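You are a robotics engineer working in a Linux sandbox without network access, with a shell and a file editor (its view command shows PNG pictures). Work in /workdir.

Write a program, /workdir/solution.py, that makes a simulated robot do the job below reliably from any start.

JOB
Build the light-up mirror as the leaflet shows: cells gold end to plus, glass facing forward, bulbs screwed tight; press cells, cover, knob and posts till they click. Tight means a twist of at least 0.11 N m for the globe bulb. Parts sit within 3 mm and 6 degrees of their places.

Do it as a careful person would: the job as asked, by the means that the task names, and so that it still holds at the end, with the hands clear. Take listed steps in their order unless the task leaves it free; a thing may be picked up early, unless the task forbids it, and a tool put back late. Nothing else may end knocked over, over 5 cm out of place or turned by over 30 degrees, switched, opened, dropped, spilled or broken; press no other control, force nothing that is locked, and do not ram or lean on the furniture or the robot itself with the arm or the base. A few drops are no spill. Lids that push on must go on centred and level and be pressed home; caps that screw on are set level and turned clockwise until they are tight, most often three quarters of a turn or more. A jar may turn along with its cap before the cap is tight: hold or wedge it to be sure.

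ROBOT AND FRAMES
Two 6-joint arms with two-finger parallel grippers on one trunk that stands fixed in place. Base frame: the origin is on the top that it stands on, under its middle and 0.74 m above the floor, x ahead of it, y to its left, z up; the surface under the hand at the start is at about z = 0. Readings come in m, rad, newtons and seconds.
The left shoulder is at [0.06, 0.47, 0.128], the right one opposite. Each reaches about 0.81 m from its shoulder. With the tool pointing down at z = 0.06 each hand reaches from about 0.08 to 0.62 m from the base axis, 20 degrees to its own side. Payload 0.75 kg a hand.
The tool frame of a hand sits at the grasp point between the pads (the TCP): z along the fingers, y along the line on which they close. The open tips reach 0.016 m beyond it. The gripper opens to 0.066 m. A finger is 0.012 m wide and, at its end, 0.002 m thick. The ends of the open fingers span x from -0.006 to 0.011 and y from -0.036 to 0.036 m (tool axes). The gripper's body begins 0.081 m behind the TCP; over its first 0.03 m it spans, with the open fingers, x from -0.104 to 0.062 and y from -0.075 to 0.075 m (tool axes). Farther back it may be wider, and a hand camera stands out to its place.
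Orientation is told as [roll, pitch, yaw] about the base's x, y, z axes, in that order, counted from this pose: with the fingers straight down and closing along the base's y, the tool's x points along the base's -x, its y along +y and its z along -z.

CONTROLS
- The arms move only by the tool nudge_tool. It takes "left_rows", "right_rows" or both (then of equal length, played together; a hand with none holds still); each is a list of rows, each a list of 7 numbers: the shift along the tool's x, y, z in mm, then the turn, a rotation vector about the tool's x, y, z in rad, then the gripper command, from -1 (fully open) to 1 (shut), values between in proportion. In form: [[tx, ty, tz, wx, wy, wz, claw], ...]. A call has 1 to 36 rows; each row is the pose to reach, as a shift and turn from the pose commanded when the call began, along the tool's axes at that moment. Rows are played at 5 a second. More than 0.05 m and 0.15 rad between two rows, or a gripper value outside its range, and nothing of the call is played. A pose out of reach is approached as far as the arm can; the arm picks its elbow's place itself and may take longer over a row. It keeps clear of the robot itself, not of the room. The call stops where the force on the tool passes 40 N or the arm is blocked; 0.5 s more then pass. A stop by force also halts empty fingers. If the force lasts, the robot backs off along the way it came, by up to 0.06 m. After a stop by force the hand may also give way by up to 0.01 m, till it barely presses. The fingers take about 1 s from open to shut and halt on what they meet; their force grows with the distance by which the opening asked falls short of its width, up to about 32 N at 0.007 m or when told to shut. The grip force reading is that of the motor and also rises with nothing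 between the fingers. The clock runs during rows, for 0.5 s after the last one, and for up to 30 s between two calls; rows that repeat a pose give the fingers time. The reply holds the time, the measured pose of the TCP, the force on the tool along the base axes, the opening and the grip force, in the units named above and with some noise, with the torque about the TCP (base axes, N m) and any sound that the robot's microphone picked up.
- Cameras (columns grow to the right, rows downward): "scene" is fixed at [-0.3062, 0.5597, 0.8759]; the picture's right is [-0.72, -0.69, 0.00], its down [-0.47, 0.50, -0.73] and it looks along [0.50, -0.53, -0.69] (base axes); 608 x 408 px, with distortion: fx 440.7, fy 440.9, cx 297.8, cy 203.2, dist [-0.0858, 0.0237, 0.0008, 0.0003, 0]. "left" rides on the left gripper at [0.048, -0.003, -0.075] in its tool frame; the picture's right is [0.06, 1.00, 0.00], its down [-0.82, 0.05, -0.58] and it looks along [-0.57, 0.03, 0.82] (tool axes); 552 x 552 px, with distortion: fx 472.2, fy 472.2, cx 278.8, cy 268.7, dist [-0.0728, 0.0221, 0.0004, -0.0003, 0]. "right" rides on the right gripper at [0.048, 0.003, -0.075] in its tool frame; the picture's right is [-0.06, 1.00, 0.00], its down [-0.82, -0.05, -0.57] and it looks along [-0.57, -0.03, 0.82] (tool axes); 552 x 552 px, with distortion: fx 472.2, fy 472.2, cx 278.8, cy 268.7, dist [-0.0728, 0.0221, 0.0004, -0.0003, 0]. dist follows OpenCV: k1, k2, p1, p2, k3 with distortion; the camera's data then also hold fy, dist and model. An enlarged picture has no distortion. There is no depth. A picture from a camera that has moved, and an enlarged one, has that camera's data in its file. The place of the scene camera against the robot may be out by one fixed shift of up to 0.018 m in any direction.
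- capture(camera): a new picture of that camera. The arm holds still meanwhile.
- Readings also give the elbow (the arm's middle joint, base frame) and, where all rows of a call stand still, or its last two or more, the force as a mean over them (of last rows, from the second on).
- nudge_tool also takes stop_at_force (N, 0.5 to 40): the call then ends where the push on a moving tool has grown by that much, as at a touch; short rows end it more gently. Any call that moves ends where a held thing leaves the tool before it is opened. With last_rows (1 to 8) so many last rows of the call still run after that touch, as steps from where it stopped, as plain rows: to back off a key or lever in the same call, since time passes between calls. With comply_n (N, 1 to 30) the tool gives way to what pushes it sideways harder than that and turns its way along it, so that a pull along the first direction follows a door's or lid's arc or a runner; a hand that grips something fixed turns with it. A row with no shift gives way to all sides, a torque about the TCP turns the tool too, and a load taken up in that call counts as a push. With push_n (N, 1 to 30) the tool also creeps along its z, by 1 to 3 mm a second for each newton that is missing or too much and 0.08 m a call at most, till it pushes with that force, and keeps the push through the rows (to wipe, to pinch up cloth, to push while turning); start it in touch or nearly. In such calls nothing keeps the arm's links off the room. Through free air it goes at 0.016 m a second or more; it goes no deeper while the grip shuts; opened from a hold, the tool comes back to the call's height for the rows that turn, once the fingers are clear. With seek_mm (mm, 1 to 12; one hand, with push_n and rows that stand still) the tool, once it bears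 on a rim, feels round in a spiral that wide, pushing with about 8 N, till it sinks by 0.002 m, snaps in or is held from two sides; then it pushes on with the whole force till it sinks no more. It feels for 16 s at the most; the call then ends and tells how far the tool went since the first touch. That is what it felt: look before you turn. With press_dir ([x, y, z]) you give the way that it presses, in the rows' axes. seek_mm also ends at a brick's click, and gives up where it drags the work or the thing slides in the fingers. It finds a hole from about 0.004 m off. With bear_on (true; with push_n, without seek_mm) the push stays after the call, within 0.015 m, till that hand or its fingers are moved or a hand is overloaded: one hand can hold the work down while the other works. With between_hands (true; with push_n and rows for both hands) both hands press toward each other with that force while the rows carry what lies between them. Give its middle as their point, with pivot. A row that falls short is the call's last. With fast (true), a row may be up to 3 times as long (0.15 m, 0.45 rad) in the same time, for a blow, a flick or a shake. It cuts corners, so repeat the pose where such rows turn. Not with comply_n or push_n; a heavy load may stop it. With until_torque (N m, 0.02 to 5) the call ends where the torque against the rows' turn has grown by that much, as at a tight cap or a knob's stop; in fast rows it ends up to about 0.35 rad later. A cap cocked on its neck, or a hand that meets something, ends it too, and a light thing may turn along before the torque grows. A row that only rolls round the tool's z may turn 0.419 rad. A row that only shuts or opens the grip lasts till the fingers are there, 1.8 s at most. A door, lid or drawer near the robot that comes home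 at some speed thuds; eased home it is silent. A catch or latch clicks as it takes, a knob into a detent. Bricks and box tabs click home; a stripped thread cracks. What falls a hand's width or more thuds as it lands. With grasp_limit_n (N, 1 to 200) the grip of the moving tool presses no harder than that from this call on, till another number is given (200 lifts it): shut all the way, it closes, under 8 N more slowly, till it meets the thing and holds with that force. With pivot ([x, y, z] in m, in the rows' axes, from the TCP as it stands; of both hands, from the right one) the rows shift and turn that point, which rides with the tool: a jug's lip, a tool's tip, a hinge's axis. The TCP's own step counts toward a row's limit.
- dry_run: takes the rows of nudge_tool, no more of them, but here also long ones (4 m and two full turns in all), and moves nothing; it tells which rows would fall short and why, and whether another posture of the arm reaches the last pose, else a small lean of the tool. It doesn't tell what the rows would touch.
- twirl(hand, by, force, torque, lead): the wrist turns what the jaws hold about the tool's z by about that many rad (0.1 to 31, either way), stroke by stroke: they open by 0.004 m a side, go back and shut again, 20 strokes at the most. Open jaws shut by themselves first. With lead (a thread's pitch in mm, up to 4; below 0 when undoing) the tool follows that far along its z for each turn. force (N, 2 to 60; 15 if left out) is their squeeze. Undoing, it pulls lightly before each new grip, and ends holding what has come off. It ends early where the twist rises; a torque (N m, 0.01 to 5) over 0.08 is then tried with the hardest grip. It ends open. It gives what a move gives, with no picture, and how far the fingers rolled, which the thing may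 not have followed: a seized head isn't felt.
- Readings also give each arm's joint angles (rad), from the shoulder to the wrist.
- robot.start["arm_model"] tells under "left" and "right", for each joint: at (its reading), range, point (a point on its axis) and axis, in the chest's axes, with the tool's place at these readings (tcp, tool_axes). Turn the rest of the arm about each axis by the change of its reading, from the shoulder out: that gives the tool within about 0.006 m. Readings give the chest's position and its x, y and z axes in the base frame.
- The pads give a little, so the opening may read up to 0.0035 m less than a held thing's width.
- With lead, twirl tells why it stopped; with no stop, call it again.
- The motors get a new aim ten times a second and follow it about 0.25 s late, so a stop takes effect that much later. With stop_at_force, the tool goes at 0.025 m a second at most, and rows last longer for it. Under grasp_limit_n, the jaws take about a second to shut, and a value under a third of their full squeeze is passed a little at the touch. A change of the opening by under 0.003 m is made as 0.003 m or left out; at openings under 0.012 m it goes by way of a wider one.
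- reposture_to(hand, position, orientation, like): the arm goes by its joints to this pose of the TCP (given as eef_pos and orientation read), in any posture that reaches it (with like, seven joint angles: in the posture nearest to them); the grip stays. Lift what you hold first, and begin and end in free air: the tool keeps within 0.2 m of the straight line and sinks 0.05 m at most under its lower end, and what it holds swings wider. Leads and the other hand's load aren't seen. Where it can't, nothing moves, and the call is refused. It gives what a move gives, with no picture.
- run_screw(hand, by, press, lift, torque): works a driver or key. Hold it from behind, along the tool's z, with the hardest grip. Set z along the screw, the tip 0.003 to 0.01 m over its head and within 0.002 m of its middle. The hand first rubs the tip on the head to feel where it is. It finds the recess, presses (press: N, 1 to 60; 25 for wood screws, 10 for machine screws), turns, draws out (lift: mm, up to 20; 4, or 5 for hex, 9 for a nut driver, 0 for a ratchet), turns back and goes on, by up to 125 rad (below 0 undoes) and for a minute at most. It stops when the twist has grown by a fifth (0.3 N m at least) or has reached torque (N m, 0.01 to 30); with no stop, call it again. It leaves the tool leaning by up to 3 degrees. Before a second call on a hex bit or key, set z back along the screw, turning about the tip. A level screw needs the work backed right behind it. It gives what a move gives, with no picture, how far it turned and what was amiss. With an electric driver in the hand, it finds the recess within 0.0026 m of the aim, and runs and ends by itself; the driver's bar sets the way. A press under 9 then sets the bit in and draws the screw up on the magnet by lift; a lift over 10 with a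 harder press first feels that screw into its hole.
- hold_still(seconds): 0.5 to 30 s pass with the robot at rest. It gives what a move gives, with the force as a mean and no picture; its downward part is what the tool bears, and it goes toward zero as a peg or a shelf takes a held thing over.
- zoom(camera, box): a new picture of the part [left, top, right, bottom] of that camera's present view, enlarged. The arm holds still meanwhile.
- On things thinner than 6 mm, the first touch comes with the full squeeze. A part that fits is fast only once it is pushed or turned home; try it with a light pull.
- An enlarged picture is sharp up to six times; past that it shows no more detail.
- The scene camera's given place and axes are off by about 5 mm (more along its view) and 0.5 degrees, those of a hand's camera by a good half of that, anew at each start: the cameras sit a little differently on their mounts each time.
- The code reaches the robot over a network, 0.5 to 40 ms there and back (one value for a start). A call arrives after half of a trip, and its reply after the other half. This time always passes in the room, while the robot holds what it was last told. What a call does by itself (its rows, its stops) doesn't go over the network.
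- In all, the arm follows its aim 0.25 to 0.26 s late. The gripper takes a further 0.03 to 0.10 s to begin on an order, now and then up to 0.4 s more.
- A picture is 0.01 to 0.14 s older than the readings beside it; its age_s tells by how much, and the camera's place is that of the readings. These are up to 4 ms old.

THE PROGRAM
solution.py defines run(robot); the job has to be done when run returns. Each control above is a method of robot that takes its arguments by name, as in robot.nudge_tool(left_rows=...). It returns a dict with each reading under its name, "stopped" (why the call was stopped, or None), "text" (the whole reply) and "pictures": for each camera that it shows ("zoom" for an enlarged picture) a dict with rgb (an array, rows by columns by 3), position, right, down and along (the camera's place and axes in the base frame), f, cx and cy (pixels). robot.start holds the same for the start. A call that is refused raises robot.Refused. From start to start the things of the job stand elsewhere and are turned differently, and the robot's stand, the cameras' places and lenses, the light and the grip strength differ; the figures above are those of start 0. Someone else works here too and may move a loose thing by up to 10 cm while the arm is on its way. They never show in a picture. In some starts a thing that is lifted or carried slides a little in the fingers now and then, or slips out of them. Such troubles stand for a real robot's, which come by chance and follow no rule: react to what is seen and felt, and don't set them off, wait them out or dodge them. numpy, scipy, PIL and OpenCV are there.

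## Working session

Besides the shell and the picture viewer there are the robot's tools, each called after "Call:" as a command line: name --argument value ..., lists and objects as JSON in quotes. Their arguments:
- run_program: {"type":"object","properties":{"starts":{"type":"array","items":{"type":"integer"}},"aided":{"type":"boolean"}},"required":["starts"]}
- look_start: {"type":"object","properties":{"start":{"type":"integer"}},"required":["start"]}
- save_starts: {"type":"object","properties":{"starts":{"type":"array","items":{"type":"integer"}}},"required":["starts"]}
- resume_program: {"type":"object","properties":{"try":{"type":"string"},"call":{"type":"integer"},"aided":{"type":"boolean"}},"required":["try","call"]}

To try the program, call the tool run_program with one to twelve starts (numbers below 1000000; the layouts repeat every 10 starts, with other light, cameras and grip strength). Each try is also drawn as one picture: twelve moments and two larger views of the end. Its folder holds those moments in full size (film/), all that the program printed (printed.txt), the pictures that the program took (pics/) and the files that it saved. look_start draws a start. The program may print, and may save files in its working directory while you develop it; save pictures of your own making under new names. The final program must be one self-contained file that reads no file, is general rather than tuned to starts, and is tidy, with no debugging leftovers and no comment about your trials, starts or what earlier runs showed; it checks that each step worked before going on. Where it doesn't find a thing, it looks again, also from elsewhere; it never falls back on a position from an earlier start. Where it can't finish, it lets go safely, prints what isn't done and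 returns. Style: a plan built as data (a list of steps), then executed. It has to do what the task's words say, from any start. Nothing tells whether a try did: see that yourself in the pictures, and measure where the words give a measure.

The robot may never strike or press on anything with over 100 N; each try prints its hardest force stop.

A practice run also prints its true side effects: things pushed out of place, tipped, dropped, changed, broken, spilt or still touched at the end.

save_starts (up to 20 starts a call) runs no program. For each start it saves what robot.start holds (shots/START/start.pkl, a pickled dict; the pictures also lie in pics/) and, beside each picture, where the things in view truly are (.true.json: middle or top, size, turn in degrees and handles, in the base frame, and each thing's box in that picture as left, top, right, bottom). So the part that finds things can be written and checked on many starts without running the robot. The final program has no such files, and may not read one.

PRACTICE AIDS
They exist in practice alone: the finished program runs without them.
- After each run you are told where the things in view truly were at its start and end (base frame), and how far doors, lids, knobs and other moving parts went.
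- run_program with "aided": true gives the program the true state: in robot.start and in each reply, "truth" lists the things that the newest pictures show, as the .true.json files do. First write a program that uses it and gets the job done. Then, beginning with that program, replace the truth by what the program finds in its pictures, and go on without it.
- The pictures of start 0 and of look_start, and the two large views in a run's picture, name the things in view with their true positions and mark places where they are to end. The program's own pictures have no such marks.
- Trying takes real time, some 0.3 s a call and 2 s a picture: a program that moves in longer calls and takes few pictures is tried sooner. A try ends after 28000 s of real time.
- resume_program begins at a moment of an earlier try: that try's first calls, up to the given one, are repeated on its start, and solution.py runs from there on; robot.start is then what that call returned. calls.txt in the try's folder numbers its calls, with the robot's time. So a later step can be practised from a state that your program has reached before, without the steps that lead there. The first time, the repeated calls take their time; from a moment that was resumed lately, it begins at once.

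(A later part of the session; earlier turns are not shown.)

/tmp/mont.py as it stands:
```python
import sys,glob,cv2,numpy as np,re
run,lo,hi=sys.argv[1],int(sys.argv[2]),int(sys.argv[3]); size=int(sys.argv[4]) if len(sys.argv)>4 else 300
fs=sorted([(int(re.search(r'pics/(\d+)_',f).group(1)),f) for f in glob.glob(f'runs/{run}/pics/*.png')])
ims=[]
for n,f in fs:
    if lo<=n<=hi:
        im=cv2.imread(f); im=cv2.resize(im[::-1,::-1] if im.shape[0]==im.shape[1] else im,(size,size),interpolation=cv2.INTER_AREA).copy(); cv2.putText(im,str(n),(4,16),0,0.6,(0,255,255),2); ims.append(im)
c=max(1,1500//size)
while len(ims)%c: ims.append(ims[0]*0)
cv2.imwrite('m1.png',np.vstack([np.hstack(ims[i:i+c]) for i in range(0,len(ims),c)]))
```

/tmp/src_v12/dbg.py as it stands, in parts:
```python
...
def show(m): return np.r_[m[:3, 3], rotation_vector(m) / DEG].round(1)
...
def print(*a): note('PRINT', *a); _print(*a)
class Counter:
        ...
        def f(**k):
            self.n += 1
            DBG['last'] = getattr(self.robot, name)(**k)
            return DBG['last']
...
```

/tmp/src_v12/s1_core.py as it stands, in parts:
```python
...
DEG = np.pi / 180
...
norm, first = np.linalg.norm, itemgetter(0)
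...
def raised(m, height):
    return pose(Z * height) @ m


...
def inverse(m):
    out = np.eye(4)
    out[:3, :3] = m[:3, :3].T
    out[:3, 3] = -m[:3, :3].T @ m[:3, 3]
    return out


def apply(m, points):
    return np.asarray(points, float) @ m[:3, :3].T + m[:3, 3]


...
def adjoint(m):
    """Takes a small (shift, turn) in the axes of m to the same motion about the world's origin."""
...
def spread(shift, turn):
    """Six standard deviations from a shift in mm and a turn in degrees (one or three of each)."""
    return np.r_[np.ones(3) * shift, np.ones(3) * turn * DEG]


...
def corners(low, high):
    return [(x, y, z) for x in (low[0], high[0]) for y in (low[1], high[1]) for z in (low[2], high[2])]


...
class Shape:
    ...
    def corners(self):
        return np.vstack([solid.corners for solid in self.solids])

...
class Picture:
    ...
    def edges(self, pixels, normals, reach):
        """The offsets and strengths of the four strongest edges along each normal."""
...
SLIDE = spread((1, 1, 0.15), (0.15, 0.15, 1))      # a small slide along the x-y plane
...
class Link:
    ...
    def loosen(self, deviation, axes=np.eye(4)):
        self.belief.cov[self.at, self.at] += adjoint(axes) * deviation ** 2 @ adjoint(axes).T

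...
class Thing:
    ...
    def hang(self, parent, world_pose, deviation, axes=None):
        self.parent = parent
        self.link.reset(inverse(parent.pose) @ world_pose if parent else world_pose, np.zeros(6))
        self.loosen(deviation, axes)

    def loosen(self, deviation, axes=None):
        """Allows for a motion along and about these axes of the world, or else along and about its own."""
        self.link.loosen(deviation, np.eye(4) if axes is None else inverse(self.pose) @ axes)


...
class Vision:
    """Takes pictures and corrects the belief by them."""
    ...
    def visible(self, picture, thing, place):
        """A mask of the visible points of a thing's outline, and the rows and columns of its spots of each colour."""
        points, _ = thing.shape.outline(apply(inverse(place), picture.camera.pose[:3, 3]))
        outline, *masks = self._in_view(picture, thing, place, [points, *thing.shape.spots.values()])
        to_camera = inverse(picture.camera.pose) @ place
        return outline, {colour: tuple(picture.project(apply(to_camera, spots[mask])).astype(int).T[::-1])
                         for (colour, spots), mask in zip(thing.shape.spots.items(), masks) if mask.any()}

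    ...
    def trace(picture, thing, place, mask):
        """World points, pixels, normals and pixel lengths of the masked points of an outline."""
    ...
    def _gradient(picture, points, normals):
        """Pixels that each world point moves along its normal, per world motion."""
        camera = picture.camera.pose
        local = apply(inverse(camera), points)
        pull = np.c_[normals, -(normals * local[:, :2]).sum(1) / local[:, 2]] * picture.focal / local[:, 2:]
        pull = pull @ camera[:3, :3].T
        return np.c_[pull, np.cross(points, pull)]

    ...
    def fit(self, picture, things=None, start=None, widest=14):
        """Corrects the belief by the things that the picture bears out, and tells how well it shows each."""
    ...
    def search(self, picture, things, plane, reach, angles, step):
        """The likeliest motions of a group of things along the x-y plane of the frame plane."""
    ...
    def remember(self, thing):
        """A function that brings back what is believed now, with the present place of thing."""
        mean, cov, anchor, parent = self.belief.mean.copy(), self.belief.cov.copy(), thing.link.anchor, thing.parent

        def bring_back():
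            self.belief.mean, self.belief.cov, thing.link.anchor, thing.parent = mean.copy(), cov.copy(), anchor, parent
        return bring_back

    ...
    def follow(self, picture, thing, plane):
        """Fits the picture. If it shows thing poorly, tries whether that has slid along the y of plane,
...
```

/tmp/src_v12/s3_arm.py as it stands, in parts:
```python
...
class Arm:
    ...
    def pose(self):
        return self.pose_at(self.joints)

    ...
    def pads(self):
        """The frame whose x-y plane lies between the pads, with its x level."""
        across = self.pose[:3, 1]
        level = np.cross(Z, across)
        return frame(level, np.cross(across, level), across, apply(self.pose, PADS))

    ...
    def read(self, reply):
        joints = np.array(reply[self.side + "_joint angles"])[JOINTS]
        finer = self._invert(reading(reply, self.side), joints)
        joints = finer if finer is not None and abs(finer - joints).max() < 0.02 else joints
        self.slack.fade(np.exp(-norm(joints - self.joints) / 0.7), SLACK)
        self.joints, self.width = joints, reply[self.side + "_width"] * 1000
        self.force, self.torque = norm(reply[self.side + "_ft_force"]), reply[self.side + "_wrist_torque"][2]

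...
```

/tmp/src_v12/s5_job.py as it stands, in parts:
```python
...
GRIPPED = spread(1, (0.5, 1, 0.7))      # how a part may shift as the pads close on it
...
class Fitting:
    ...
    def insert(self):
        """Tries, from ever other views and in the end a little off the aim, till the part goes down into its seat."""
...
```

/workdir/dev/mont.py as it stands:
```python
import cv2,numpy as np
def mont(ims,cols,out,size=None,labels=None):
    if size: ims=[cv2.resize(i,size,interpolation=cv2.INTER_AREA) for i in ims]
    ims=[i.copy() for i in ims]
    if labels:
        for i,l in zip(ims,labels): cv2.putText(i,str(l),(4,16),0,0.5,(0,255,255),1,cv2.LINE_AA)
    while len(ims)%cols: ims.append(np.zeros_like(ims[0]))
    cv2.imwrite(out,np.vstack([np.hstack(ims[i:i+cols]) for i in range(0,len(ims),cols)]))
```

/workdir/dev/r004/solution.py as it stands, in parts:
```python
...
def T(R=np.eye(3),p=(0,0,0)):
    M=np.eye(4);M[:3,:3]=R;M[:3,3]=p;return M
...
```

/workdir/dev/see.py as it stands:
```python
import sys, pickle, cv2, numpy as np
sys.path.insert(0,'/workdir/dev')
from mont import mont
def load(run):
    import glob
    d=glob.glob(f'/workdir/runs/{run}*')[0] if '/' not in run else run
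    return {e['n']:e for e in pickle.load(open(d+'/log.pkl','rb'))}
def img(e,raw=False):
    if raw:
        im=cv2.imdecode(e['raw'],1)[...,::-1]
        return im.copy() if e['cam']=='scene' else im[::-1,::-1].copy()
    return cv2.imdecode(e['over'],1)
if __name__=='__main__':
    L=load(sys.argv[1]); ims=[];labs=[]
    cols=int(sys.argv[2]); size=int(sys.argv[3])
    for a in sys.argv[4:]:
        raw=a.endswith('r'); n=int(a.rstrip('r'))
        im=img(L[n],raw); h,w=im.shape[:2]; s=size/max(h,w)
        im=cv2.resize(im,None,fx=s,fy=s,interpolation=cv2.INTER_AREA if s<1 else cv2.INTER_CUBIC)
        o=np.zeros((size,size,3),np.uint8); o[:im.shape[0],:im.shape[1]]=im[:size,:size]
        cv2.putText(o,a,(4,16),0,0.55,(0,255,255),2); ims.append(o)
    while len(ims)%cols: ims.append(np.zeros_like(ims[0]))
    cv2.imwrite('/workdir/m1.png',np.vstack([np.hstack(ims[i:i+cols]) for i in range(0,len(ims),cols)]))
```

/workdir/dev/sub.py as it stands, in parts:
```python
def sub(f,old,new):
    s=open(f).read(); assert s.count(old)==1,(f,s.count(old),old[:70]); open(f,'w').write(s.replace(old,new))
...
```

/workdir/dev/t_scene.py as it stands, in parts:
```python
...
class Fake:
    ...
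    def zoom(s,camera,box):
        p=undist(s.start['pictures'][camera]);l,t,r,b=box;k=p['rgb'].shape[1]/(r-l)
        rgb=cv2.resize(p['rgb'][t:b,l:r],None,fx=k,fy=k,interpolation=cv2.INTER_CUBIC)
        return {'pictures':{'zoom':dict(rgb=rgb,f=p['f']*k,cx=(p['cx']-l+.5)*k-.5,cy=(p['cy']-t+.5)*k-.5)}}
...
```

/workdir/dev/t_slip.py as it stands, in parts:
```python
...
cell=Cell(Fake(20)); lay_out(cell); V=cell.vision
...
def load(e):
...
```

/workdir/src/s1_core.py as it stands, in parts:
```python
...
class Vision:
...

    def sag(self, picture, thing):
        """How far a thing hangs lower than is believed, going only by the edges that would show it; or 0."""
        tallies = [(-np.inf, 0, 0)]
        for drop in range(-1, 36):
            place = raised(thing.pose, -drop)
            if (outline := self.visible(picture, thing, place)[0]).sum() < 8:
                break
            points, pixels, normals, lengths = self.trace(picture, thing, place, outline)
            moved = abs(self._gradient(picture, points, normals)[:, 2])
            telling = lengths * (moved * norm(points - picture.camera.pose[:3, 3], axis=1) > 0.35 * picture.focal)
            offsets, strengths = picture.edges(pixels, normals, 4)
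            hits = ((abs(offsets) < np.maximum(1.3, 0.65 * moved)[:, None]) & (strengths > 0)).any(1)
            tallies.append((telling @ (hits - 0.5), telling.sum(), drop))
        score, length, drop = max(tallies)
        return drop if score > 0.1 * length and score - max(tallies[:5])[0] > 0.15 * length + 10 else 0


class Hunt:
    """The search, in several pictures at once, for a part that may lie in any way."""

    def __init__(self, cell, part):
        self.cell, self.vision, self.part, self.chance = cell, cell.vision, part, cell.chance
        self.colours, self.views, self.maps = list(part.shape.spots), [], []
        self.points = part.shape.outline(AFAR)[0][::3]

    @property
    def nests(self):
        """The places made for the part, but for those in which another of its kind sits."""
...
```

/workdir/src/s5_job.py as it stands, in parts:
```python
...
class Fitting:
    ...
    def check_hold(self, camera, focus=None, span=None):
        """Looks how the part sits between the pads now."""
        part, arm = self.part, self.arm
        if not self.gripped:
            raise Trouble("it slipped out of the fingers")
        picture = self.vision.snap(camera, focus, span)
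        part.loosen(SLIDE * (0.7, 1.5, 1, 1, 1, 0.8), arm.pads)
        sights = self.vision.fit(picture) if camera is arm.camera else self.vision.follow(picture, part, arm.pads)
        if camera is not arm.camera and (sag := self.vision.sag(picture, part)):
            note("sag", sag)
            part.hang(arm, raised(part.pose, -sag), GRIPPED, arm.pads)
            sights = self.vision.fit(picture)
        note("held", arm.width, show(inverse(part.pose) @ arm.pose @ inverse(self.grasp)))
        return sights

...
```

```bash
cd /workdir && python dev/see.py 031_start63 4 370 42 43 44 45 && cp m1.png m2.png && python dev/see.py 031_start66 4 370 118 119 120 121 122 123 124 125 && python -c "
import cv2,numpy as np
cv2.imwrite('m1.png',np.vstack([cv2.imread('m2.png'),cv2.imread('m1.png')]))"; grep -n -A12 '#41 ' runs/031_start63/dbg.txt | cut -c1-230; grep -A22 '#117 ' runs/031_start66/dbg.txt | cut -c1-230
```

```text
89:  #41 r  plinth:509/0.94/1.00 bulb t:312/1.00/1.00 cover:886/0.97/1.00
90-fetch miss [-0.01  0.01 -0.06]
91-at grasp [0.34 0.51 0.65]
92-  #42 r  plinth:346/1.00/0.99 bulb t:170/1.00/1.00 cover:638/0.92/1.00
93-held 10.8 [-0.1  0.2 -0.1 -0.2  0.2  0.1]
94-  #43 r  frame :188/0.69/0.97 cover:645/0.99/0.95 rail:233/0.71/1.00 magnif:317/0.99/1.00
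95-held 10.8 [-0.1  0.2 -0.2 -0.4  0.2  0.1]
96-  #44 s  plinth:1200/0.97/1.00 frame :453/0.55/0.79 cell:82/0.80/0.30 cell:182/0.76/0.75 cover:534/0.91/1.00 post:632/0.99/1.00 rail:936/0.87/0.78 magnif:386/0.91/0.98
97-   steady [-1.32 -0.12 -1.57 -0.95 -0.12 -1.72] [ 1.8   1.97  1.97  0.53 -1.9   6.41]
98-   steady [-0.99 -0.4  -0.1  -0.77 -0.4  -0.19] [ 0.38 -0.74  1.89  2.62  0.35  2.73]
99-   steady [-0.29  0.61  1.01 -0.46  0.61  0.92] [ 1.45  2.64 -8.09 -1.42  6.27 -0.53]
100-  #45 l  frame :435/1.00/1.00 post:1545/0.95/1.00 mirror:559/1.00/1.00 rail:631/0.97/1.00
101-hover [-0.28  0.5   9.7  -0.46  0.5   9.62]
  #117 r  rail:3357/0.99/0.93 magnif:438/0.81/0.48
  #118 r  plinth:185/1.00/1.00 bulb t:202/0.90/1.00 frame :79/0.86/1.00 post:539/0.89/1.00 post:464/0.90/1.00 mirror:668/0.70/1.00 rail:1087/0.72/0.93
held 31.9 [ 0.2 -0.2 -0.7 -0.2 -0.5  0. ]
  #119 r  post:176/1.00/1.00 mirror:473/0.77/1.00 rail:921/0.88/1.00
  #120 r  mirror:301/0.81/1.00 rail:892/0.94/1.00
   steady [-0.43 -0.29  0.52 -0.31 -0.29  0.54] [-0.61  2.35 -5.79  3.44  4.75 -0.86]
  #121 r  post:358/1.00/1.00 mirror:459/0.95/1.00 rail:830/0.15/1.00!
  #122 r  mirror:295/0.96/1.00 rail:751/0.15/1.00!
hover [-0.58  0.06 14.24  0.17  0.06 14.3 ]
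  down [-0.46  0.45  7.86  0.08  0.45  7.32] -0.3 []
  down [-0.17  0.03  5.49  0.09  0.03  3.95] 2.03 []
  down [-0.33 -0.2   6.56  0.07 -0.23  2.85] 6.25 []
  down [-0.41 -0.37  7.51  0.11 -0.45  2.04] 10.48 []
  #123 r  plinth:188/1.00/1.00 bulb t:205/0.90/1.00 frame :64/0.60/1.00 post:542/0.86/1.00 post:451/0.89/1.00 mirror:144/0.61/1.00 rail:1044/0.43/0.88
  #124 r acquire rail 0.76 1s rail:1094/0.76/1.00
held 31.9 [-0.1 -5.2  3.7 -1.7  0.3 -0. ]
lowered [ 0.77  4.28 -0.05  0.55  4.28 -0.08]
  #125 l  plinth:506/0.95/0.67 bulb t:614/0.93/0.96 cover:132/1.00/1.00 knob:329/0.84/0.57 bulb:118/0.93/0.82 bulb:98/0.85/0.93 rail:2114/0.94/0.84
  #126 r  post:529/1.00/1.00 rail:820/0.86/1.00
  #127 r  post:174/1.00/1.00 rail:611/0.79/1.00
left [-0.2 -0.4  0.5  0.1  0.1  0.2]
== 8 bulb set call 536 848.4
grasp right 26/26 4.0 51 [  1.    1.8  42.  -78.2 135.5  18.1] [ 0.  93.  23.5  0.   0.   0. ]
```

View /workdir/m1.png

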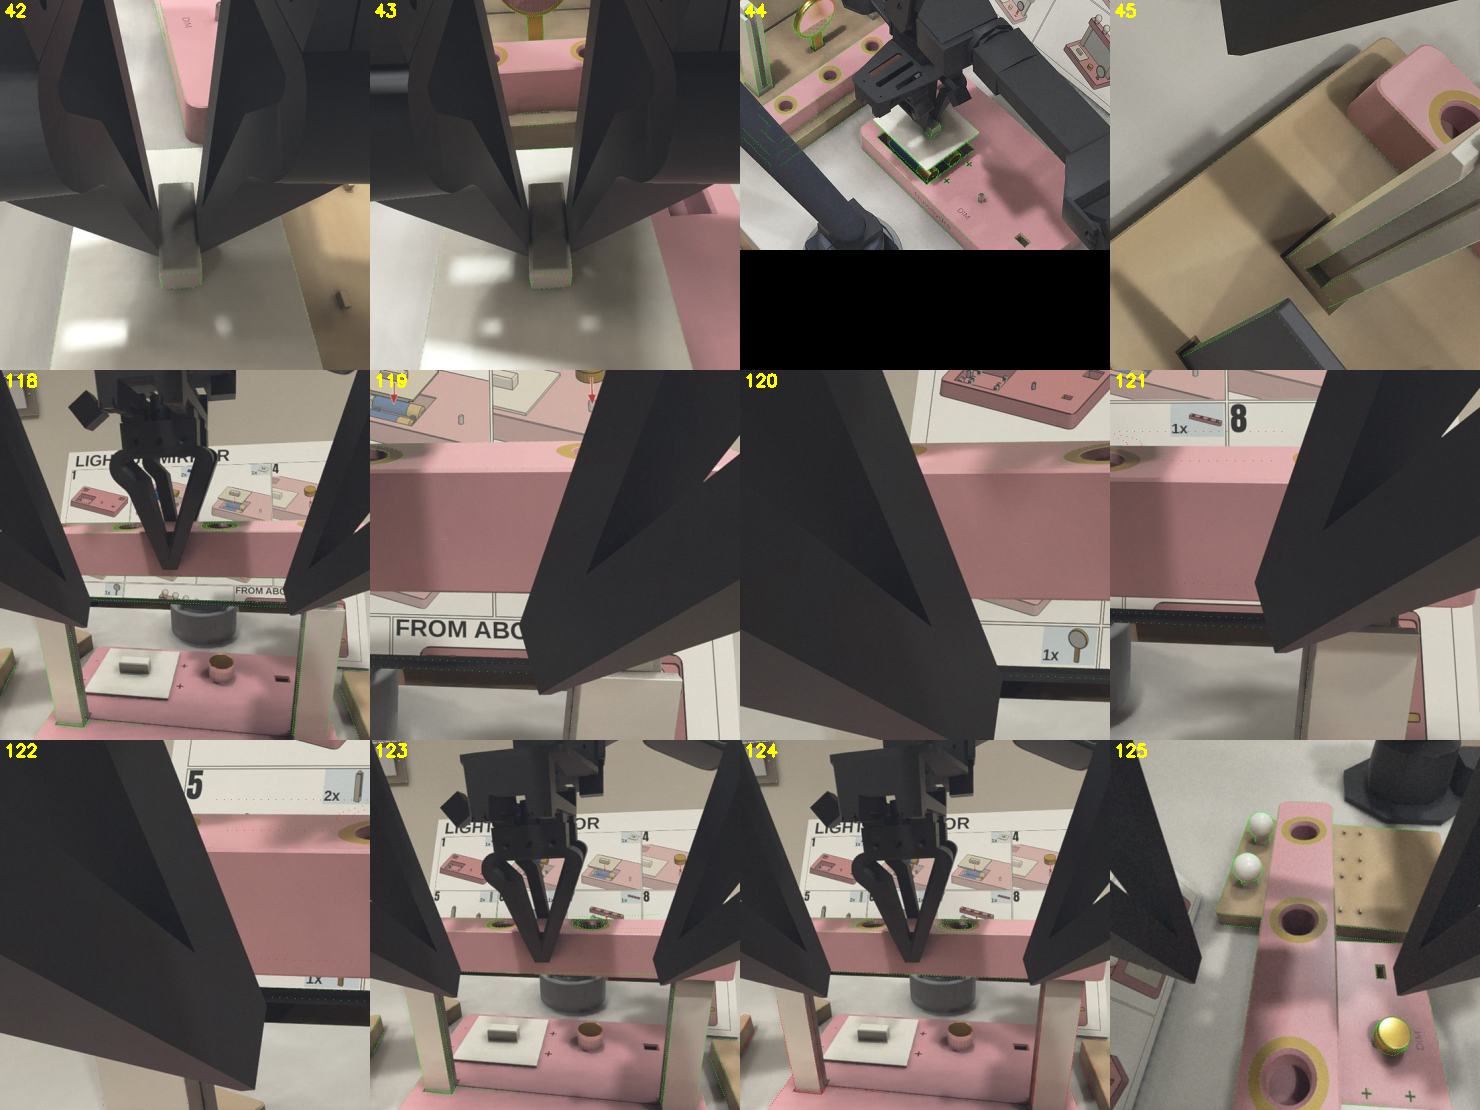

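```bash
cd /workdir && cat > /tmp/strikes.py <<'E'
import glob,re,sys,numpy as np,collections
tot=collections.Counter();bad=collections.Counter()
for d in sorted(sum([glob.glob(f'runs/{a}*') for a in sys.argv[1:]],[])):
    try: T=open(d+'/dbg.txt').read().split('\n')
    except Exception: continue
    name=None;downs=[];hov=None
    for i,l in enumerate(T):
        if l.startswith('=='): name=l.split()[2]
        w=l.split()[0] if l.split() else ''
        if w=='hover': hov=l; downs=[]
        if w=='down': downs.append(re.sub(r'\s+',' ',l[6:]).replace('[]',''))
        if w=='lowered':
            v=np.array(re.findall(r'-?\d+\.\d*',l),float).reshape(-1,3); tot[name]+=1
            if v[:,2].max()>{'cell':9.5,'post':8.5,'bulb':6.5}.get(name,5.5):
                bad[name]+=1; print(d[5:],name,re.sub(r'\s+',' ',hov),'|',*downs[-6:],'|',re.sub(r'\s+',' ',T[i-1]),re.sub(r'\s+',' ',l))
print(tot,bad)
E
python /tmp/strikes.py 027 031 032 033 037 039 | cut -c1-420; python - <<'E'
import cv2,glob,re,numpy as np
run='041_start116'
fs=[f for _,f in sorted([(int(re.search(r'pics/(\d+)_',f).group(1)),f) for f in glob.glob(f'/workdir/runs/{run}/pics/*zoom.png')])]
calls=[int(l.split()[0]) for l in open(f'/workdir/runs/{run}/calls.txt') if l.split()[3]=='zoom']
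F=dict(zip(calls,fs)); g=lambda n:cv2.imread(F[n])[::-1,::-1]
cv2.imwrite('/workdir/m1.png',np.hstack([cv2.resize(g(n)[60:360,170:370],(400,600),interpolation=cv2.INTER_CUBIC) for n in(1026,1040,1044)]))
E
```

```text
027_start50 mirror hover [ 0.06 0.36 132.88 0.36 0.36 132.86] |  [ 0.42 0.41 126.61 0.57 0.41 126.93] -0.85   [ 1.38 -0.92 120.13 1. -0.92 120.44] -1.19   [ 1.41 -1.01 119.93 0.39 -1.06 115.65] 6.77   [ 1.84 -0.72 119.72 0.64 -0.81 114.15] 10.28   [ 2.68 -0.04 118.43 1.44 -0.13 112.85] 13.52  | held 5.1 [ 0.6 0.8 -1.7 1.2 -0.2 0.1] lowered [ 1.07 -1.04 120.27 0.21 -1.26 111.15]
027_start50 mirror hover [ 0.01 1.15 134.54 0.45 1.14 134.45] |  [-0.3 -0.14 66.09 0.3 -0.15 66.55] 0.16   [ 0.13 -0.04 50.91 0.4 -0.04 51.16] -0.73   [ 0.05 0.11 39.6 0. 0.11 39.48] 0.98   [ 0.63 0.36 22.77 0.77 0.36 23.9 ] -0.55   [ 0.24 0.5 8.97 -0.25 0.5 9.54] -0.61   [ 0.74 -0.11 0.64 0.01 -0.11 0.86] 0.6  | held 5.1 [ 0.4 -2.7 -7.6 -0.8 -0. 0.1] lowered [2.53 0.4 5.62 1.67 0.39 5.94]
027_start52 mirror hover [ 0.26 0.38 134.35 0.65 0.38 133.55] |  [ 0.58 0.2 127.57 0.69 0.2 127.14] -0.44   [ 0.55 0.1 121.76 0.31 0.09 121.32] -0.31   [ 0.77 -0.83 120.19 0.64 -0.87 116.19] 7.13   [ 1.45 -0.58 120.18 1.51 -0.67 114.49] 10.66   [ 2.82 0.71 118.32 2.08 0.59 111.69] 13.18  | held 4.9 [ 0.7 0.1 0.2 1.1 -0.3 0.1] lowered [ 0.68 0.91 119.94 0.43 0.63 109.88]
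027_start56 magnifier hover [-0.47 0.49 26.43] |  [-0.23 0.14 22.04] 0.53   [-0.25 0.12 21.96] 3.82   [-0.28 0.18 21.82] 7.08  | held 51.0 [ 0.2 -0.6 -0.3 -0.2 -0.2 0.3] lowered [ 0.12 0.59 21.45]
031_start61 mirror hover [ 0.26 -0.39 132.26 -0.06 -0.39 132.38] |  [ 1.12 -0.27 128.2 0.31 -0.28 128.29] 0.22   [ 0.88 0.06 122.14 0.41 0.05 121.86] 0.04   [ 1.16 -0.08 119.47 0.99 -0.1 116.44] 7.06   [ 1.49 0.01 119.55 1.59 -0.04 115.25] 10.86   [ 2.16 0.09 119.02 1.52 -0.02 113.03] 14.05  | held 5.1 [ 0.1 -1.7 -0.2 0.8 -0.1 0. ] lowered [ 0.21 2.03 119.61 -0.14 1.91 113.04]
031_start61 mirror hover [ -0.13 -0.87 135.18 0.22 -0.87 134.31] |  [ 0.26 -0.59 128.12 0.16 -0.59 127.61] -0.22   [ -0.14 0.22 121.67 0.45 0.22 121.21] -0.52   [ 0.02 -0.15 119.77 1.28 -0.18 116.62] 7.08   [ 0.16 -0.14 119.52 1.59 -0.19 114.92] 10.58   [ 1.1 -0.26 119.23 1.38 -0.36 113.12] 14.0  | held 5.1 [-0. -1.9 0.4 0.4 -0.1 -0.1] lowered [ -0.32 1.5 119.5 0.5 1.41 113.86]
031_start61 rail hover [ 0.2 0.21 15.53 0.81 0.21 14. ] |  [-0.06 0.23 11.33 0.77 0.23 9.8 ] 1.92   [-0.05 -0.12 12.37 0.82 -0.15 8.45] 6.32   [-0.16 -0.45 13.39 0.95 -0.54 7.09] 10.66  | held 31.9 [-1. -6.5 0.5 -1.7 0.5 -0.1] lowered [ 1.05 0.07 10.75 1.81 0.07 10.51]
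032_start77 magnifier hover [-0.43 -0.48 26.17] |  [-0.77 -1.3 24.57] 2.03   [-0.54 -2.28 23.83] 4.95   [-0.35 -2.47 23.82] 8.24  | held 51.7 [-0.2 -0.8 1.2 -0.6 0.1 -0.2] lowered [-0.95 -1.55 23.82]
032_start79 rail hover [ 0.6 0.15 14.6 0.62 0.15 14.55] |  [ 0.64 0.83 12.02 0.5 0.83 11.34] 2.79   [ 1.2 0.38 12.85 0.36 0.35 9.66] 7.01  | held 32.0 [-0.7 -5.4 1.5 -0.7 1.5 -0. ] lowered [ 1.29 0.85 10.76 0.34 0.85 10.9 ]
032_start79 rail hover [-0.62 0.05 14.65 -0.58 0.05 14.54] |  [-0.47 -0. 11.45 -0.54 -0.01 10.31] 2.35   [-0.34 -0.15 12.33 -0.55 -0.18 8.74] 6.6   [-0.44 -0.25 13.26 -0.45 -0.34 7.48] 10.94  | held 32.0 [-0.4 -5.1 1.1 -1.9 0.9 -0.4] lowered [ 0.72 -0.09 11.39 0.32 -0.09 10.47]
033_start70 mirror hover [ 0.04 1.3 132.63 -0.3 1.3 133.79] |  [ 0.41 0.86 127.48 -0.52 0.87 128.22] -0.02   [ 0.4 0.86 125.09 -0.39 0.86 124.88] 2.19   [ 1.31 0.73 119.08 0.64 0.73 118.88] 2.15   [ 3.34 0.98 118.63 2.44 0.94 114.54] 10.15   [ 4.66 1.28 118.33 2.96 1.18 112.21] 13.29  | held 5.0 [ 1.7 -2.8 22. -0. -0.6 0.4] lowered [ 1.61 0.8 120.05 0.14 0.61 111.56]
033_start70 magnifier hover [ 0.41 -0.33 29.12] |  [ 0.26 0.24 22.1 ] 0.69   [ 0.25 0.13 22.11] 4.05   [ 0.65 0.51 21.42] 7.01  | held 51.2 [-1.6 -1.7 0.3 -1.2 1.4 1. ] lowered [ 0.67 0.74 20.97]
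033_start72 cell hover [-0.06 0.39 24.45 -0.25 0.39 24.57] |  [ 0.1 0.49 21.82 -0.02 0.49 21.81] 1.15   [ 0.25 0.77 15.97 0.06 0.77 16.02] 1.28   [ 0.25 1.12 11.47 0.09 1.12 11.51] 2.26   [0.54 0.42 4.4 0.45 0.42 4.51] 5.9   [0.66 0.42 3.95 0.59 0.42 4.1 ] 9.23   [0.76 0.65 3.58 0.7 0.65 3.87] 12.35  | held 16.4 [ -0.2 0.4 -1.3 -10.8 -0.2 0.6] lowered [ 1.37 -0.24 0.87 1.29 -1.41 13.04]
033_start72 cell hover [-0.12 0.23 29.43 -0.18 0.23 29.33] |  [-0.38 0.5 18.98 -0.29 0.5 19.12] -0.57   [-0.53 -0.02 13.37 -0.44 -0.02 13.51] -0.3   [-0.25 0.1 6.44 -0.19 0.1 6.77] 4.59   [ 0.59 -0.1 3.85 0.71 -0.1 3.99] 6.84   [ 0.75 -0.12 3.37 0.8 -0.12 3.44] 9.84   [ 0.82 -0.13 3.15 0.93 -0.13 3.72] 12.87  | held 16.4 [ -0.1 -0.5 -3. -20.1 -0.2 0.6] lowered [ 0.8 0.63 -0.98 0.83 -0.45 10.71]
033_start72 cell hover [ 0.36 2.26 24.46 1.33 -1.78 46.83] |  [ 0.43 2.14 14.62 1.4 -1.85 36.87] 0.45   [ 0.29 1.82 8.52 1.31 -2.18 30.77] 0.38   [ 0.26 1.5 2.21 1.33 -2.5 24.46] 0.17   [ 1.05 2.44 -5.25 2.18 -1.72 17.41] 4.63   [ 1.08 2.64 -5.84 2.39 -1.62 17.1 ] 8.29   [ 1.32 3.33 -7.09 2.62 -1.02 16.09] 11.46  | held 16.4 [ -0.2 0.4 -3.4 -11.7 -0.2 0.7] lowered [ 1.08 0.23 -1.91 2.36 -1.27 11.81]
033_start72 cell hover [-0.17 0.61 26.03 0.85 -0.58 38.27] |  [-0.42 -0.42 13.31 0.62 -1.54 25.23] -0.49   [-0.44 0.05 8.18 0.65 -1.09 20.15] 0.09   [ 0.87 0.91 -1.91 2.01 -0.28 10.31] 2.76   [ 0.8 0.97 -2.16 2.09 -0.26 10.31] 6.1   [ 0.91 0.99 -2.2 2.2 -0.26 10.33] 9.43   [ 0.9 1.2 -2.87 2.28 -0.14 10.08] 12.44  | held 16.4 [ -0.1 0.6 -4.1 -10.7 -0.2 0.9] lowered [ 1. 0.38 -2.11 2.07 -0.89 10.53]
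033_start72 magnifier hover [ 0.07 0.71 25.14] |  [ 0.19 -0.76 25.51] 1.95   [ 0.23 -1.48 23.61] 3.63   [ 1.23 -1.76 23.54] 5.94   [ 2.16 -2.27 23.7 ] 8.36  | held 52.8 [ 2.4 0. 0.3 0.2 -2.4 0.3] lowered [-0.45 -2.34 23.55]
033_start72 magnifier hover [ 0.25 0.71 29.41] |  [ 0.29 -0.85 27.9 ] 2.82   [ 0.93 0.92 17.99] 1.19   [ 0.86 1.02 14.01] 2.03   [ 1.97 0.03 12.82] 7.19   [ 2.06 -0.45 12.74] 9.54   [ 2.13 -0.64 12.27] 11.72  | held 51.8 [ 8.1 -0.1 2. 0.1 -7.4 -0.1] lowered [-0.41 -0.41 12.51]
033_start75 post hover [-0.09 -0.47 26.55] |  [ 0.08 -2.15 23.91] 2.48   [ 0.22 -4.55 23.46] 7.72  | held 19.0 [ 3.8 -9.4 23.1 -5.6 -1.9 -0.4] lowered [-0.39 -2.49 23.82]
033_start77 post hover [-0.71 -0.83 27.19] |  [ 0.02 -2.68 23.59] 2.04   [ 1.59 -6.04 23.83] 7.48  | held 19.1 [ 8.1 -16.5 27.5 -11.4 -3.7 -0.3] lowered [-0.07 -0.68 23.44]
033_start77 post hover [-0.43 -0.47 27.5 ] |  [-0.03 -3.76 1.53] 2.79   [-0.13 -5.75 1.44] 4.91   [-0.01 -7.5 1.46] 7.01   [ 0.44 -8.72 1.08] 8.79   [ 0.81 -10.22 1.01] 10.44   [ 1.34 -11.4 1.04] 12.12  | held 19.1 [ 10.3 -24.4 6.4 -15.1 -4. -0.4] lowered [ 0.47 -1.05 23.33]
033_start77 post hover [ 0.5 0.18 28.04] |  [-0.52 -4.53 27.78] 7.14  | held 11.2 [ 9.9 -27.8 11.6 -16.5 -4.1 -0.5] lowered [-0.44 -2.04 24.27]
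Counter({'bulb': 143, 'mirror': 48, 'knob': 47, 'post': 45, 'rail': 44, 'magnifier': 42, 'cover': 31, 'cell': 6}) Counter({'mirror': 6, 'magnifier': 5, 'cell': 4, 'post': 4, 'rail': 3})
```

View /workdir/m1.png

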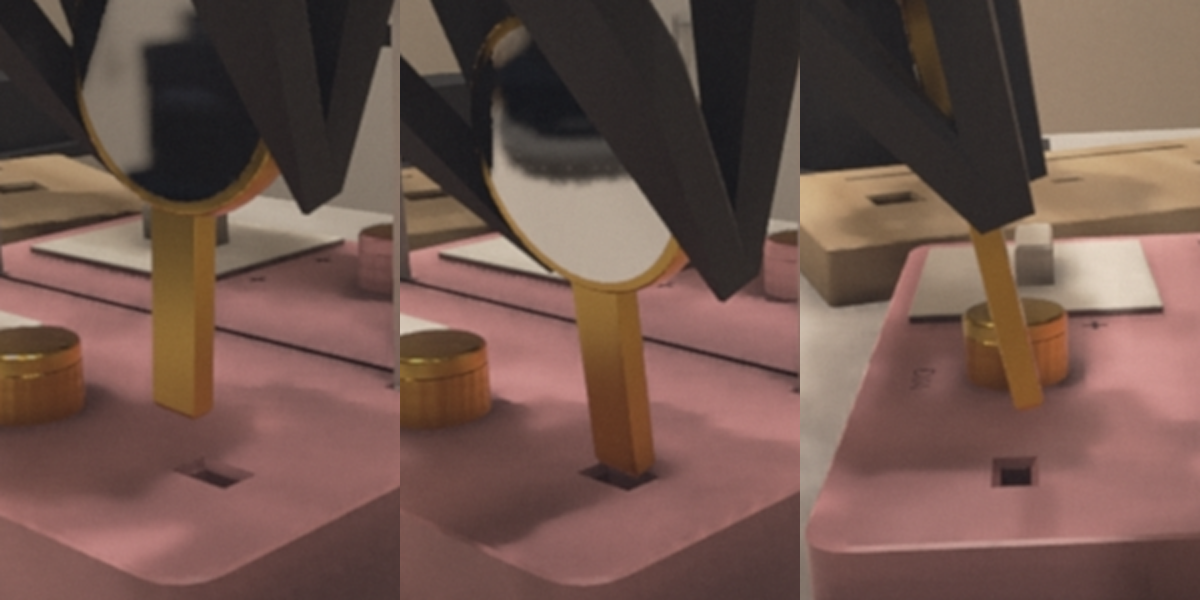

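```bash
cd /workdir && cat > /tmp/strays.py <<'E'
import glob,re,sys,numpy as np,collections
D=dict(cell=23,cover=6,knob=11,post=24,mirror=131,rail=11,bulb=7.5,magnifier=24)
R=[]
for d in sorted(sum([glob.glob(f'runs/{a}*') for a in sys.argv[1:]],[])):
    try: T=open(d+'/dbg.txt').read().split('\n')
    except Exception: continue
    cur=None
    for l in T:
        if l.startswith('=='): name=l.split()[2]
        w=l.split()[0] if l.split() else ''
        nums=lambda s:np.array(re.findall(r'-?\d+\.\d*(?:e-?\d+)?',s),float)
        if w=='hover': cur=dict(run=d[5:],name=name,hover=nums(l).reshape(-1,3),downs=[],ok=True)
        if w=='down' and cur:
            v=nums(l); cur['downs'].append((v[:-1].reshape(-1,3),v[-1]))
            if len(cur['downs'])==1: R.append(cur)
        if w=='lowered' and cur: cur['ok']=nums(l).reshape(-1,3)[:,2].max()<{'cell':9.5,'post':8.5,'bulb':6.5}.get(name,5.5); cur=None
for name in D:
    Q=[r for r in R if r['name']==name and r['ok']]
    out=collections.Counter(); ex=[]
    for r in Q:
        last=r['hover']; f={}
        for m,b in r['downs']:
            h=m[:,2].mean(); stray=np.linalg.norm((m-r['hover'])[:,:2],axis=1).max(); prog=last[:,2].mean()-h; last=m
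            end=r['downs'][-1][0][:,2].mean()
            if h-end>1.5:
                for t in(2.5,3,4): 
                    if stray>t: f[f'stray{t}']=1
                if b>3.3 and prog<1 and h>D[name]-8: f['stall']=1
                if b>3.3 and h>D[name]-8: f['b3.3']=1
        out.update(f)
        if 'stray3' in f or 'stall' in f: ex.append(r['run']+' '+' '.join(f"{m[:,2].mean():.0f}/{np.linalg.norm((m-r['hover'])[:,:2],axis=1).max():.1f}/{b:.0f}" for m,b in r['downs'][-7:]))
    fin=[np.linalg.norm((r['downs'][-1][0]-r['hover'])[:,:2],axis=1).max() for r in Q]
    print(name,len(Q),dict(out),'final stray',np.percentile(fin,[50,90,100]).round(1)); print('   '+'\n   '.join(ex[:6]))
E
python /tmp/strays.py 027 031 032 033 037 039 040
```

```text
cell 82 {} final stray [0.8 1.3 1.8]
   
cover 42 {} final stray [1.3 2.1 2.5]
   
knob 49 {} final stray [1.4 2.  2.6]
   
post 90 {'stray2.5': 7, 'stray3': 5, 'b3.3': 1, 'stray4': 1} final stray [ 5.5 10.5 12.3]
   027_start52 1/1.0/3 1/1.1/4 1/1.3/5 1/3.1/6 1/4.2/7 1/4.6/8 -1/6.3/8
   031_start68 3/1.0/1 2/1.1/2 2/1.4/4 2/2.6/5 2/3.1/6 2/4.3/8 0/6.1/8
   032_start74 2/0.9/2 2/1.0/4 2/2.1/6 2/3.1/7 2/9.0/8 2/9.9/10 1/8.7/10
   032_start77 15/1.0/-0 2/1.4/1 2/2.0/3 1/2.5/6 1/3.3/8 1/5.5/10 -0/3.2/11
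   033_start77 2/0.8/2 2/2.4/4 2/2.9/5 2/3.4/7 2/4.2/8 2/5.7/10 0/6.4/10
mirror 46 {'b3.3': 1} final stray [1.1 2.7 4.7]
   
rail 45 {'b3.3': 2, 'stray2.5': 1, 'stray3': 1} final stray [0.7 1.4 4.4]
   027_start54 9/0.5/1 7/2.0/4 4/3.5/6 -0/3.6/6
bulb 143 {} final stray [0.5 0.9 4. ]
   
magnifier 38 {'b3.3': 15, 'stall': 13, 'stray2.5': 1} final stray [0.8 1.6 6.7]
   027_start54 23/0.8/1 21/0.4/3 21/0.5/7 2/0.3/-1 -0/0.4/-0
   031_start61 21/0.7/0 21/0.6/4 5/1.7/-2 1/1.5/-1 -0/1.2/-1
   031_start63 22/1.3/1 21/0.5/3 21/0.3/7 0/0.2/-2
   031_start67 23/0.8/1 21/0.5/3 21/0.4/7 -0/0.5/-2
   031_start68 22/0.8/1 21/0.1/4 7/0.3/-1 -1/0.7/-1
   032_start73 24/1.0/1 22/0.9/4 21/0.9/7 -0/0.3/-2
```

```bash
cd /workdir && cat > /tmp/e14.py <<'E'
import sys; sys.path.insert(0,'dev')
from sub import *
s=open(k).read(); a0=s.index("    def sag(self"); a1=s.index("\n\nclass Hunt:")
s=s[:a0]+'''    def _slip(self, picture, thing, axes, step, counts):
        """Tries a thing at these counts of a small step (shift and turn, in axes) from where it is believed, going
        only by the edges that a step moves. Gives the best pose, and by how much it is more than clearly better."""
        tallies = [(-1e6, 0, 0, None)]
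        for count in counts:
            place = axes @ pose(count * step[:3], count * step[3:]) @ inverse(axes) @ thing.pose
            if (outline := self.visible(picture, thing, place)[0]).sum() >= 8:
                points, pixels, normals, lengths = self.trace(picture, thing, place, outline)
                moved = abs(self._gradient(picture, points, normals) @ adjoint(axes) @ step)
                telling = lengths * (moved * norm(points - picture.camera.pose[:3, 3], axis=1) > 0.35 * picture.focal)
                offsets, strengths = picture.edges(pixels, normals, 4)
                hits = ((abs(offsets) < np.maximum(1.3, 0.65 * moved)[:, None]) & (strengths > 0)).any(1)
                tallies.append((telling @ (hits - 0.5), telling.sum(), count, place))
        score, length, _, place = max(tallies, key=first)
        nearby = max(tally[0] for tally in tallies if abs(tally[2]) < 3)
        return min(score - 0.1 * length, score - nearby - 0.15 * length - 10), place

    def follow_held(self, picture, thing, pads):
        """Fits a picture of a thing that may have slid, sagged or swung between the pads."""
        sights = self.follow(picture, thing, pads)
        radius = int(norm(apply(inverse(pads) @ thing.pose, thing.shape.corners())[:, :2], axis=1).max())
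        sag = self._slip(picture, thing, pose(), np.r_[-Z, 0 * Z], range(-1, 36))
        swing = self._slip(picture, thing, pads, np.r_[0 * Z, Z / radius], range(-radius // 2, radius // 2))
        gain, place = max(sag, swing, key=first)
        if gain > 0:
            note("slip", gain, show(inverse(pads) @ place @ inverse(thing.pose) @ pads))
            thing.hang(thing.parent, place, 2 * SLIDE, pads)
            sights = self.fit(picture)
        return sights
'''+s[a1:]
open(k,'w').write(s)
sub(j,'''        sights = self.vision.fit(picture) if camera is arm.camera else self.vision.follow(picture, part, arm.pads)
        if camera is not arm.camera and (sag := self.vision.sag(picture, part)):
            note("sag", sag)
            part.hang(arm, raised(part.pose, -sag), GRIPPED, arm.pads)
            sights = self.vision.fit(picture)
''','''        sights = self.vision.fit(picture) if camera is arm.camera else self.vision.follow_held(picture, part, arm.pads)
''')
E
python /tmp/e14.py && sh build.sh src/dbg.py && cat > dev/t_swing.py <<'E'
exec(open("dev/t_slip.py").read().split("\nif __name__")[0])
import collections,time
Vision.fit,Vision.acquire=_fit,_acq
note=lambda *a:None
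names=sys.argv[1].split(','); C=collections.defaultdict(lambda:np.zeros(7,int)); g=np.random.default_rng(0); T=[]
def err(t,true):
    c=t.shape.corners(); return norm(apply(t.pose,c)-apply(true,c),axis=1).max()
def prep(e):
    cell.belief.mean[:]=0; cell.belief.cov[:]=0
    held,pic=load(e); t,side,good=held; arm=cell.arms[side=='right']
    pic.camera.link.loosen(spread(0.3,0.1)); return t,arm,pic
for run in sys.argv[2:]:
    for e in pickle.load(open(f'runs/{run}/log.pkl','rb')):
        h=[t for t in e['things'] if t[3] in('left','right')]
        if e['what'] or not h or h[0][0] not in names or e['cam'] in(h[0][3],'scene') or e['f']>1000 or not h[0][2]: continue
        t,arm,pic=prep(e); true=t.pose; pads=arm.pads
        t.loosen(SLIDE*(0.7,1.5,1,1,1,0.8),pads); t0=time.time(); V.follow_held(pic,t,pads); T.append(time.time()-t0); fp=err(t,true)>4
        if fp: print('FP',run,e['n'],t.name,round(err(t,true),1),flush=True)
        ang=g.uniform(4,22)*g.choice([-1,1])*DEG; m=pads@pose(g.normal(0,1,3)*(1,1,0),Z*ang)@inverse(pads); r=[]
        for f in(V.follow,V.follow_held):
            t,arm,pic=prep(e); t.link.anchor=m@true; t.loosen(SLIDE*(0.7,1.5,1,1,1,0.8),pads); s=f(pic,t,pads)[t]
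            r+=[err(t,true)<4,err(t,true)>=4 and s.good]
            if f==V.follow_held and err(t,true)>=4 and '-v' in os.environ.get('V',''): print(' miss',run,e['n'],t.name,round(ang/DEG),round(err(t,true),1),s)
        C[t.name]+=(1,fp,*r,0)
print('n fp | follow ok, wrong-but-good | held ok, wrong-but-good')
for k_,v in C.items(): print(k_,v)
print(np.mean(T))
E
export OMP_NUM_THREADS=1 OPENBLAS_NUM_THREADS=1; (V=-v timeout 570 python dev/t_swing.py magnifier $(ls runs | grep '^03[12]_') > /tmp/sagA.txt 2>&1 &  V=-v timeout 570 python dev/t_swing.py post $(ls runs | grep '^03[2]_') > /tmp/sagB.txt 2>&1; wait); cat /tmp/sagA.txt /tmp/sagB.txt
```

```text
 miss 031_start68 204 magnifier 12 11.1 Sight(length=np.float64(316.5580653052172), edges=np.float64(0.46161634290950204), colour=np.float64(0.11552139319148896))
 miss 032_start73 205 magnifier -13 10.5 Sight(length=np.float64(280.10815177654774), edges=np.float64(0.4777980430350372), colour=np.float64(0.3254217097127794))
 miss 032_start75 197 magnifier 13 11.7 Sight(length=np.float64(448.15797453572276), edges=np.float64(0.31253734590268173), colour=np.float64(0.0))
n fp | follow ok, wrong-but-good | held ok, wrong-but-good
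magnifier [64  0 25  0 61  0  0]
1.399604819715023
 miss 032_start70 92 post -20 32.4 Sight(length=np.float64(1539.8834113182536), edges=np.float64(0.8169974116835479), colour=1.0)
 miss 032_start70 102 post -21 22.9 Sight(length=np.float64(1567.4321600775231), edges=np.float64(0.8629044686390748), colour=1.0)
 miss 032_start71 73 post -22 15.9 Sight(length=np.float64(1417.0969498472937), edges=np.float64(0.7589206774563173), colour=1.0)
 miss 032_start72 75 post -18 33.0 Sight(length=np.float64(1516.646690115474), edges=np.float64(0.7889988332739073), colour=1.0)
 miss 032_start72 78 post 10 16.0 Sight(length=np.float64(1451.9849754791674), edges=np.float64(0.774975587336174), colour=1.0)
 miss 032_start73 79 post 12 18.1 Sight(length=np.float64(1384.2436282138597), edges=np.float64(0.7910617320866381), colour=1.0)
 miss 032_start73 89 post -18 22.7 Sight(length=np.float64(1536.4442760823865), edges=np.float64(0.8830988131202369), colour=1.0)
 miss 032_start73 94 post -4 21.2 Sight(length=np.float64(1423.1655061782506), edges=np.float64(0.8365742531318332), colour=1.0)
 miss 032_start74 73 post 8 9.0 Sight(length=np.float64(1399.677475693669), edges=np.float64(0.9015977351395009), colour=1.0)
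 miss 032_start75 75 post 5 6.0 Sight(length=np.float64(1407.1338171658213), edges=np.float64(0.9666431647572239), colour=1.0)
 miss 032_start76 82 post 15 25.1 Sight(length=np.float64(1505.143929586634), edges=np.float64(0.8704521666278976), colour=1.0)
 miss 032_start76 85 post 19 35.6 Sight(length=np.float64(1406.3230146031988), edges=np.float64(0.728896363537602), colour=1.0)
 miss 032_start77 74 post -18 27.4 Sight(length=np.float64(1454.9487134827646), edges=np.float64(0.6985166827357723), colour=1.0)
 miss 032_start78 77 post -7 12.1 Sight(length=np.float64(1411.5375964060563), edges=np.float64(0.8033904288594962), colour=1.0)
 miss 032_start79 77 post -15 31.6 Sight(length=np.float64(1542.0784570083006), edges=np.float64(0.8425380374633487), colour=1.0)
 miss 032_start80 80 post -10 10.6 Sight(length=np.float64(1415.3309706896587), edges=np.float64(0.8264283296686213), colour=1.0)
 miss 032_start81 77 post 20 35.7 Sight(length=np.float64(1491.1966740406897), edges=np.float64(0.8719530217215293), colour=1.0)
n fp | follow ok, wrong-but-good | held ok, wrong-but-good
post [57  0 40 17 40 17  0]
1.8953829397235
```

```bash
cd /workdir && cat > /tmp/alt.py <<'E'
def follow_held2(self, picture, thing, pads):
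    undo = self.remember(thing)
    self.fit(picture, [t for t in self.things if t is not thing])
    radius = int(norm(apply(inverse(pads) @ thing.pose, thing.shape.corners())[:, :2], axis=1).max())
    sag = self._slip(picture, thing, pose(), np.r_[-Z, 0 * Z], range(-1, 36))
    swing = self._slip(picture, thing, pads, np.r_[0 * Z, Z / radius], range(-radius // 2, radius // 2))
    gain, place = max(sag, swing, key=first)
    undo()
    if gain > 0: thing.hang(thing.parent, place, 2 * SLIDE, pads)
    return self.follow(picture, thing, pads)
Vision.follow_held=follow_held2
E
sed 's/^note=lambda.*/&\nexec(open("\/tmp\/alt.py").read())/' dev/t_swing.py > /tmp/t_swing2.py
export OMP_NUM_THREADS=1 OPENBLAS_NUM_THREADS=1; (timeout 570 python /tmp/t_swing2.py post $(ls runs | grep '^03[2]_') > /tmp/sagA.txt 2>&1 &  timeout 570 python dev/t_swing.py cell,cover,knob,mirror,rail,bulb $(ls runs | grep '^03[2]_' | head -4) > /tmp/sagB.txt 2>&1; wait); cat /tmp/sagA.txt /tmp/sagB.txt
```

```text
n fp | follow ok, wrong-but-good | held ok, wrong-but-good
post [57  0 40 17 44 13  0]
2.538666578761318
Traceback (most recent call last):
  File "/workdir/dev/t_swing.py", line 18, in <module>
    if fp: print('FP',run,e['n'],t.name,round(err(t,true),1),flush=True)
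           ~~~~~^^^^^^^^^^^^^^^^^^^^^^^^^^^^^^^^^^^^^^^^^^^^^^^^^^^^^^^^
TypeError: print() got an unexpected keyword argument 'flush'
```

```bash
cd /workdir && sed -i 's/^note=lambda.*/note=lambda *a:(_print("   ",*a) if a[0]=="slip" and DBG.get("say") else None); print=_print/; s/t0=time.time(); V.follow_held(pic,t,pads);/t0=time.time(); DBG["say"]=1; V.follow_held(pic,t,pads); DBG["say"]=0;/' dev/t_swing.py
export OMP_NUM_THREADS=1 OPENBLAS_NUM_THREADS=1; (timeout 570 python dev/t_swing.py cell,cover,knob,mirror,rail $(ls runs | grep '^03[2]_' | head -7) > /tmp/sagA.txt 2>&1 &  timeout 570 python dev/t_swing.py bulb $(ls runs | grep '^03[2]_' | head -8) > /tmp/sagB.txt 2>&1; wait); cat /tmp/sagA.txt /tmp/sagB.txt
```

```text
FP 032_start74 123 rail 4.3
    slip 1.5360364223596576 [  0.   -0.   -0.   -0.   -0.  -22.2]
FP 032_start70 154 bulb 11.1
n fp | follow ok, wrong-but-good | held ok, wrong-but-good
bulb [96  1 48 47 49 47  0]
0.9643430362145106
```

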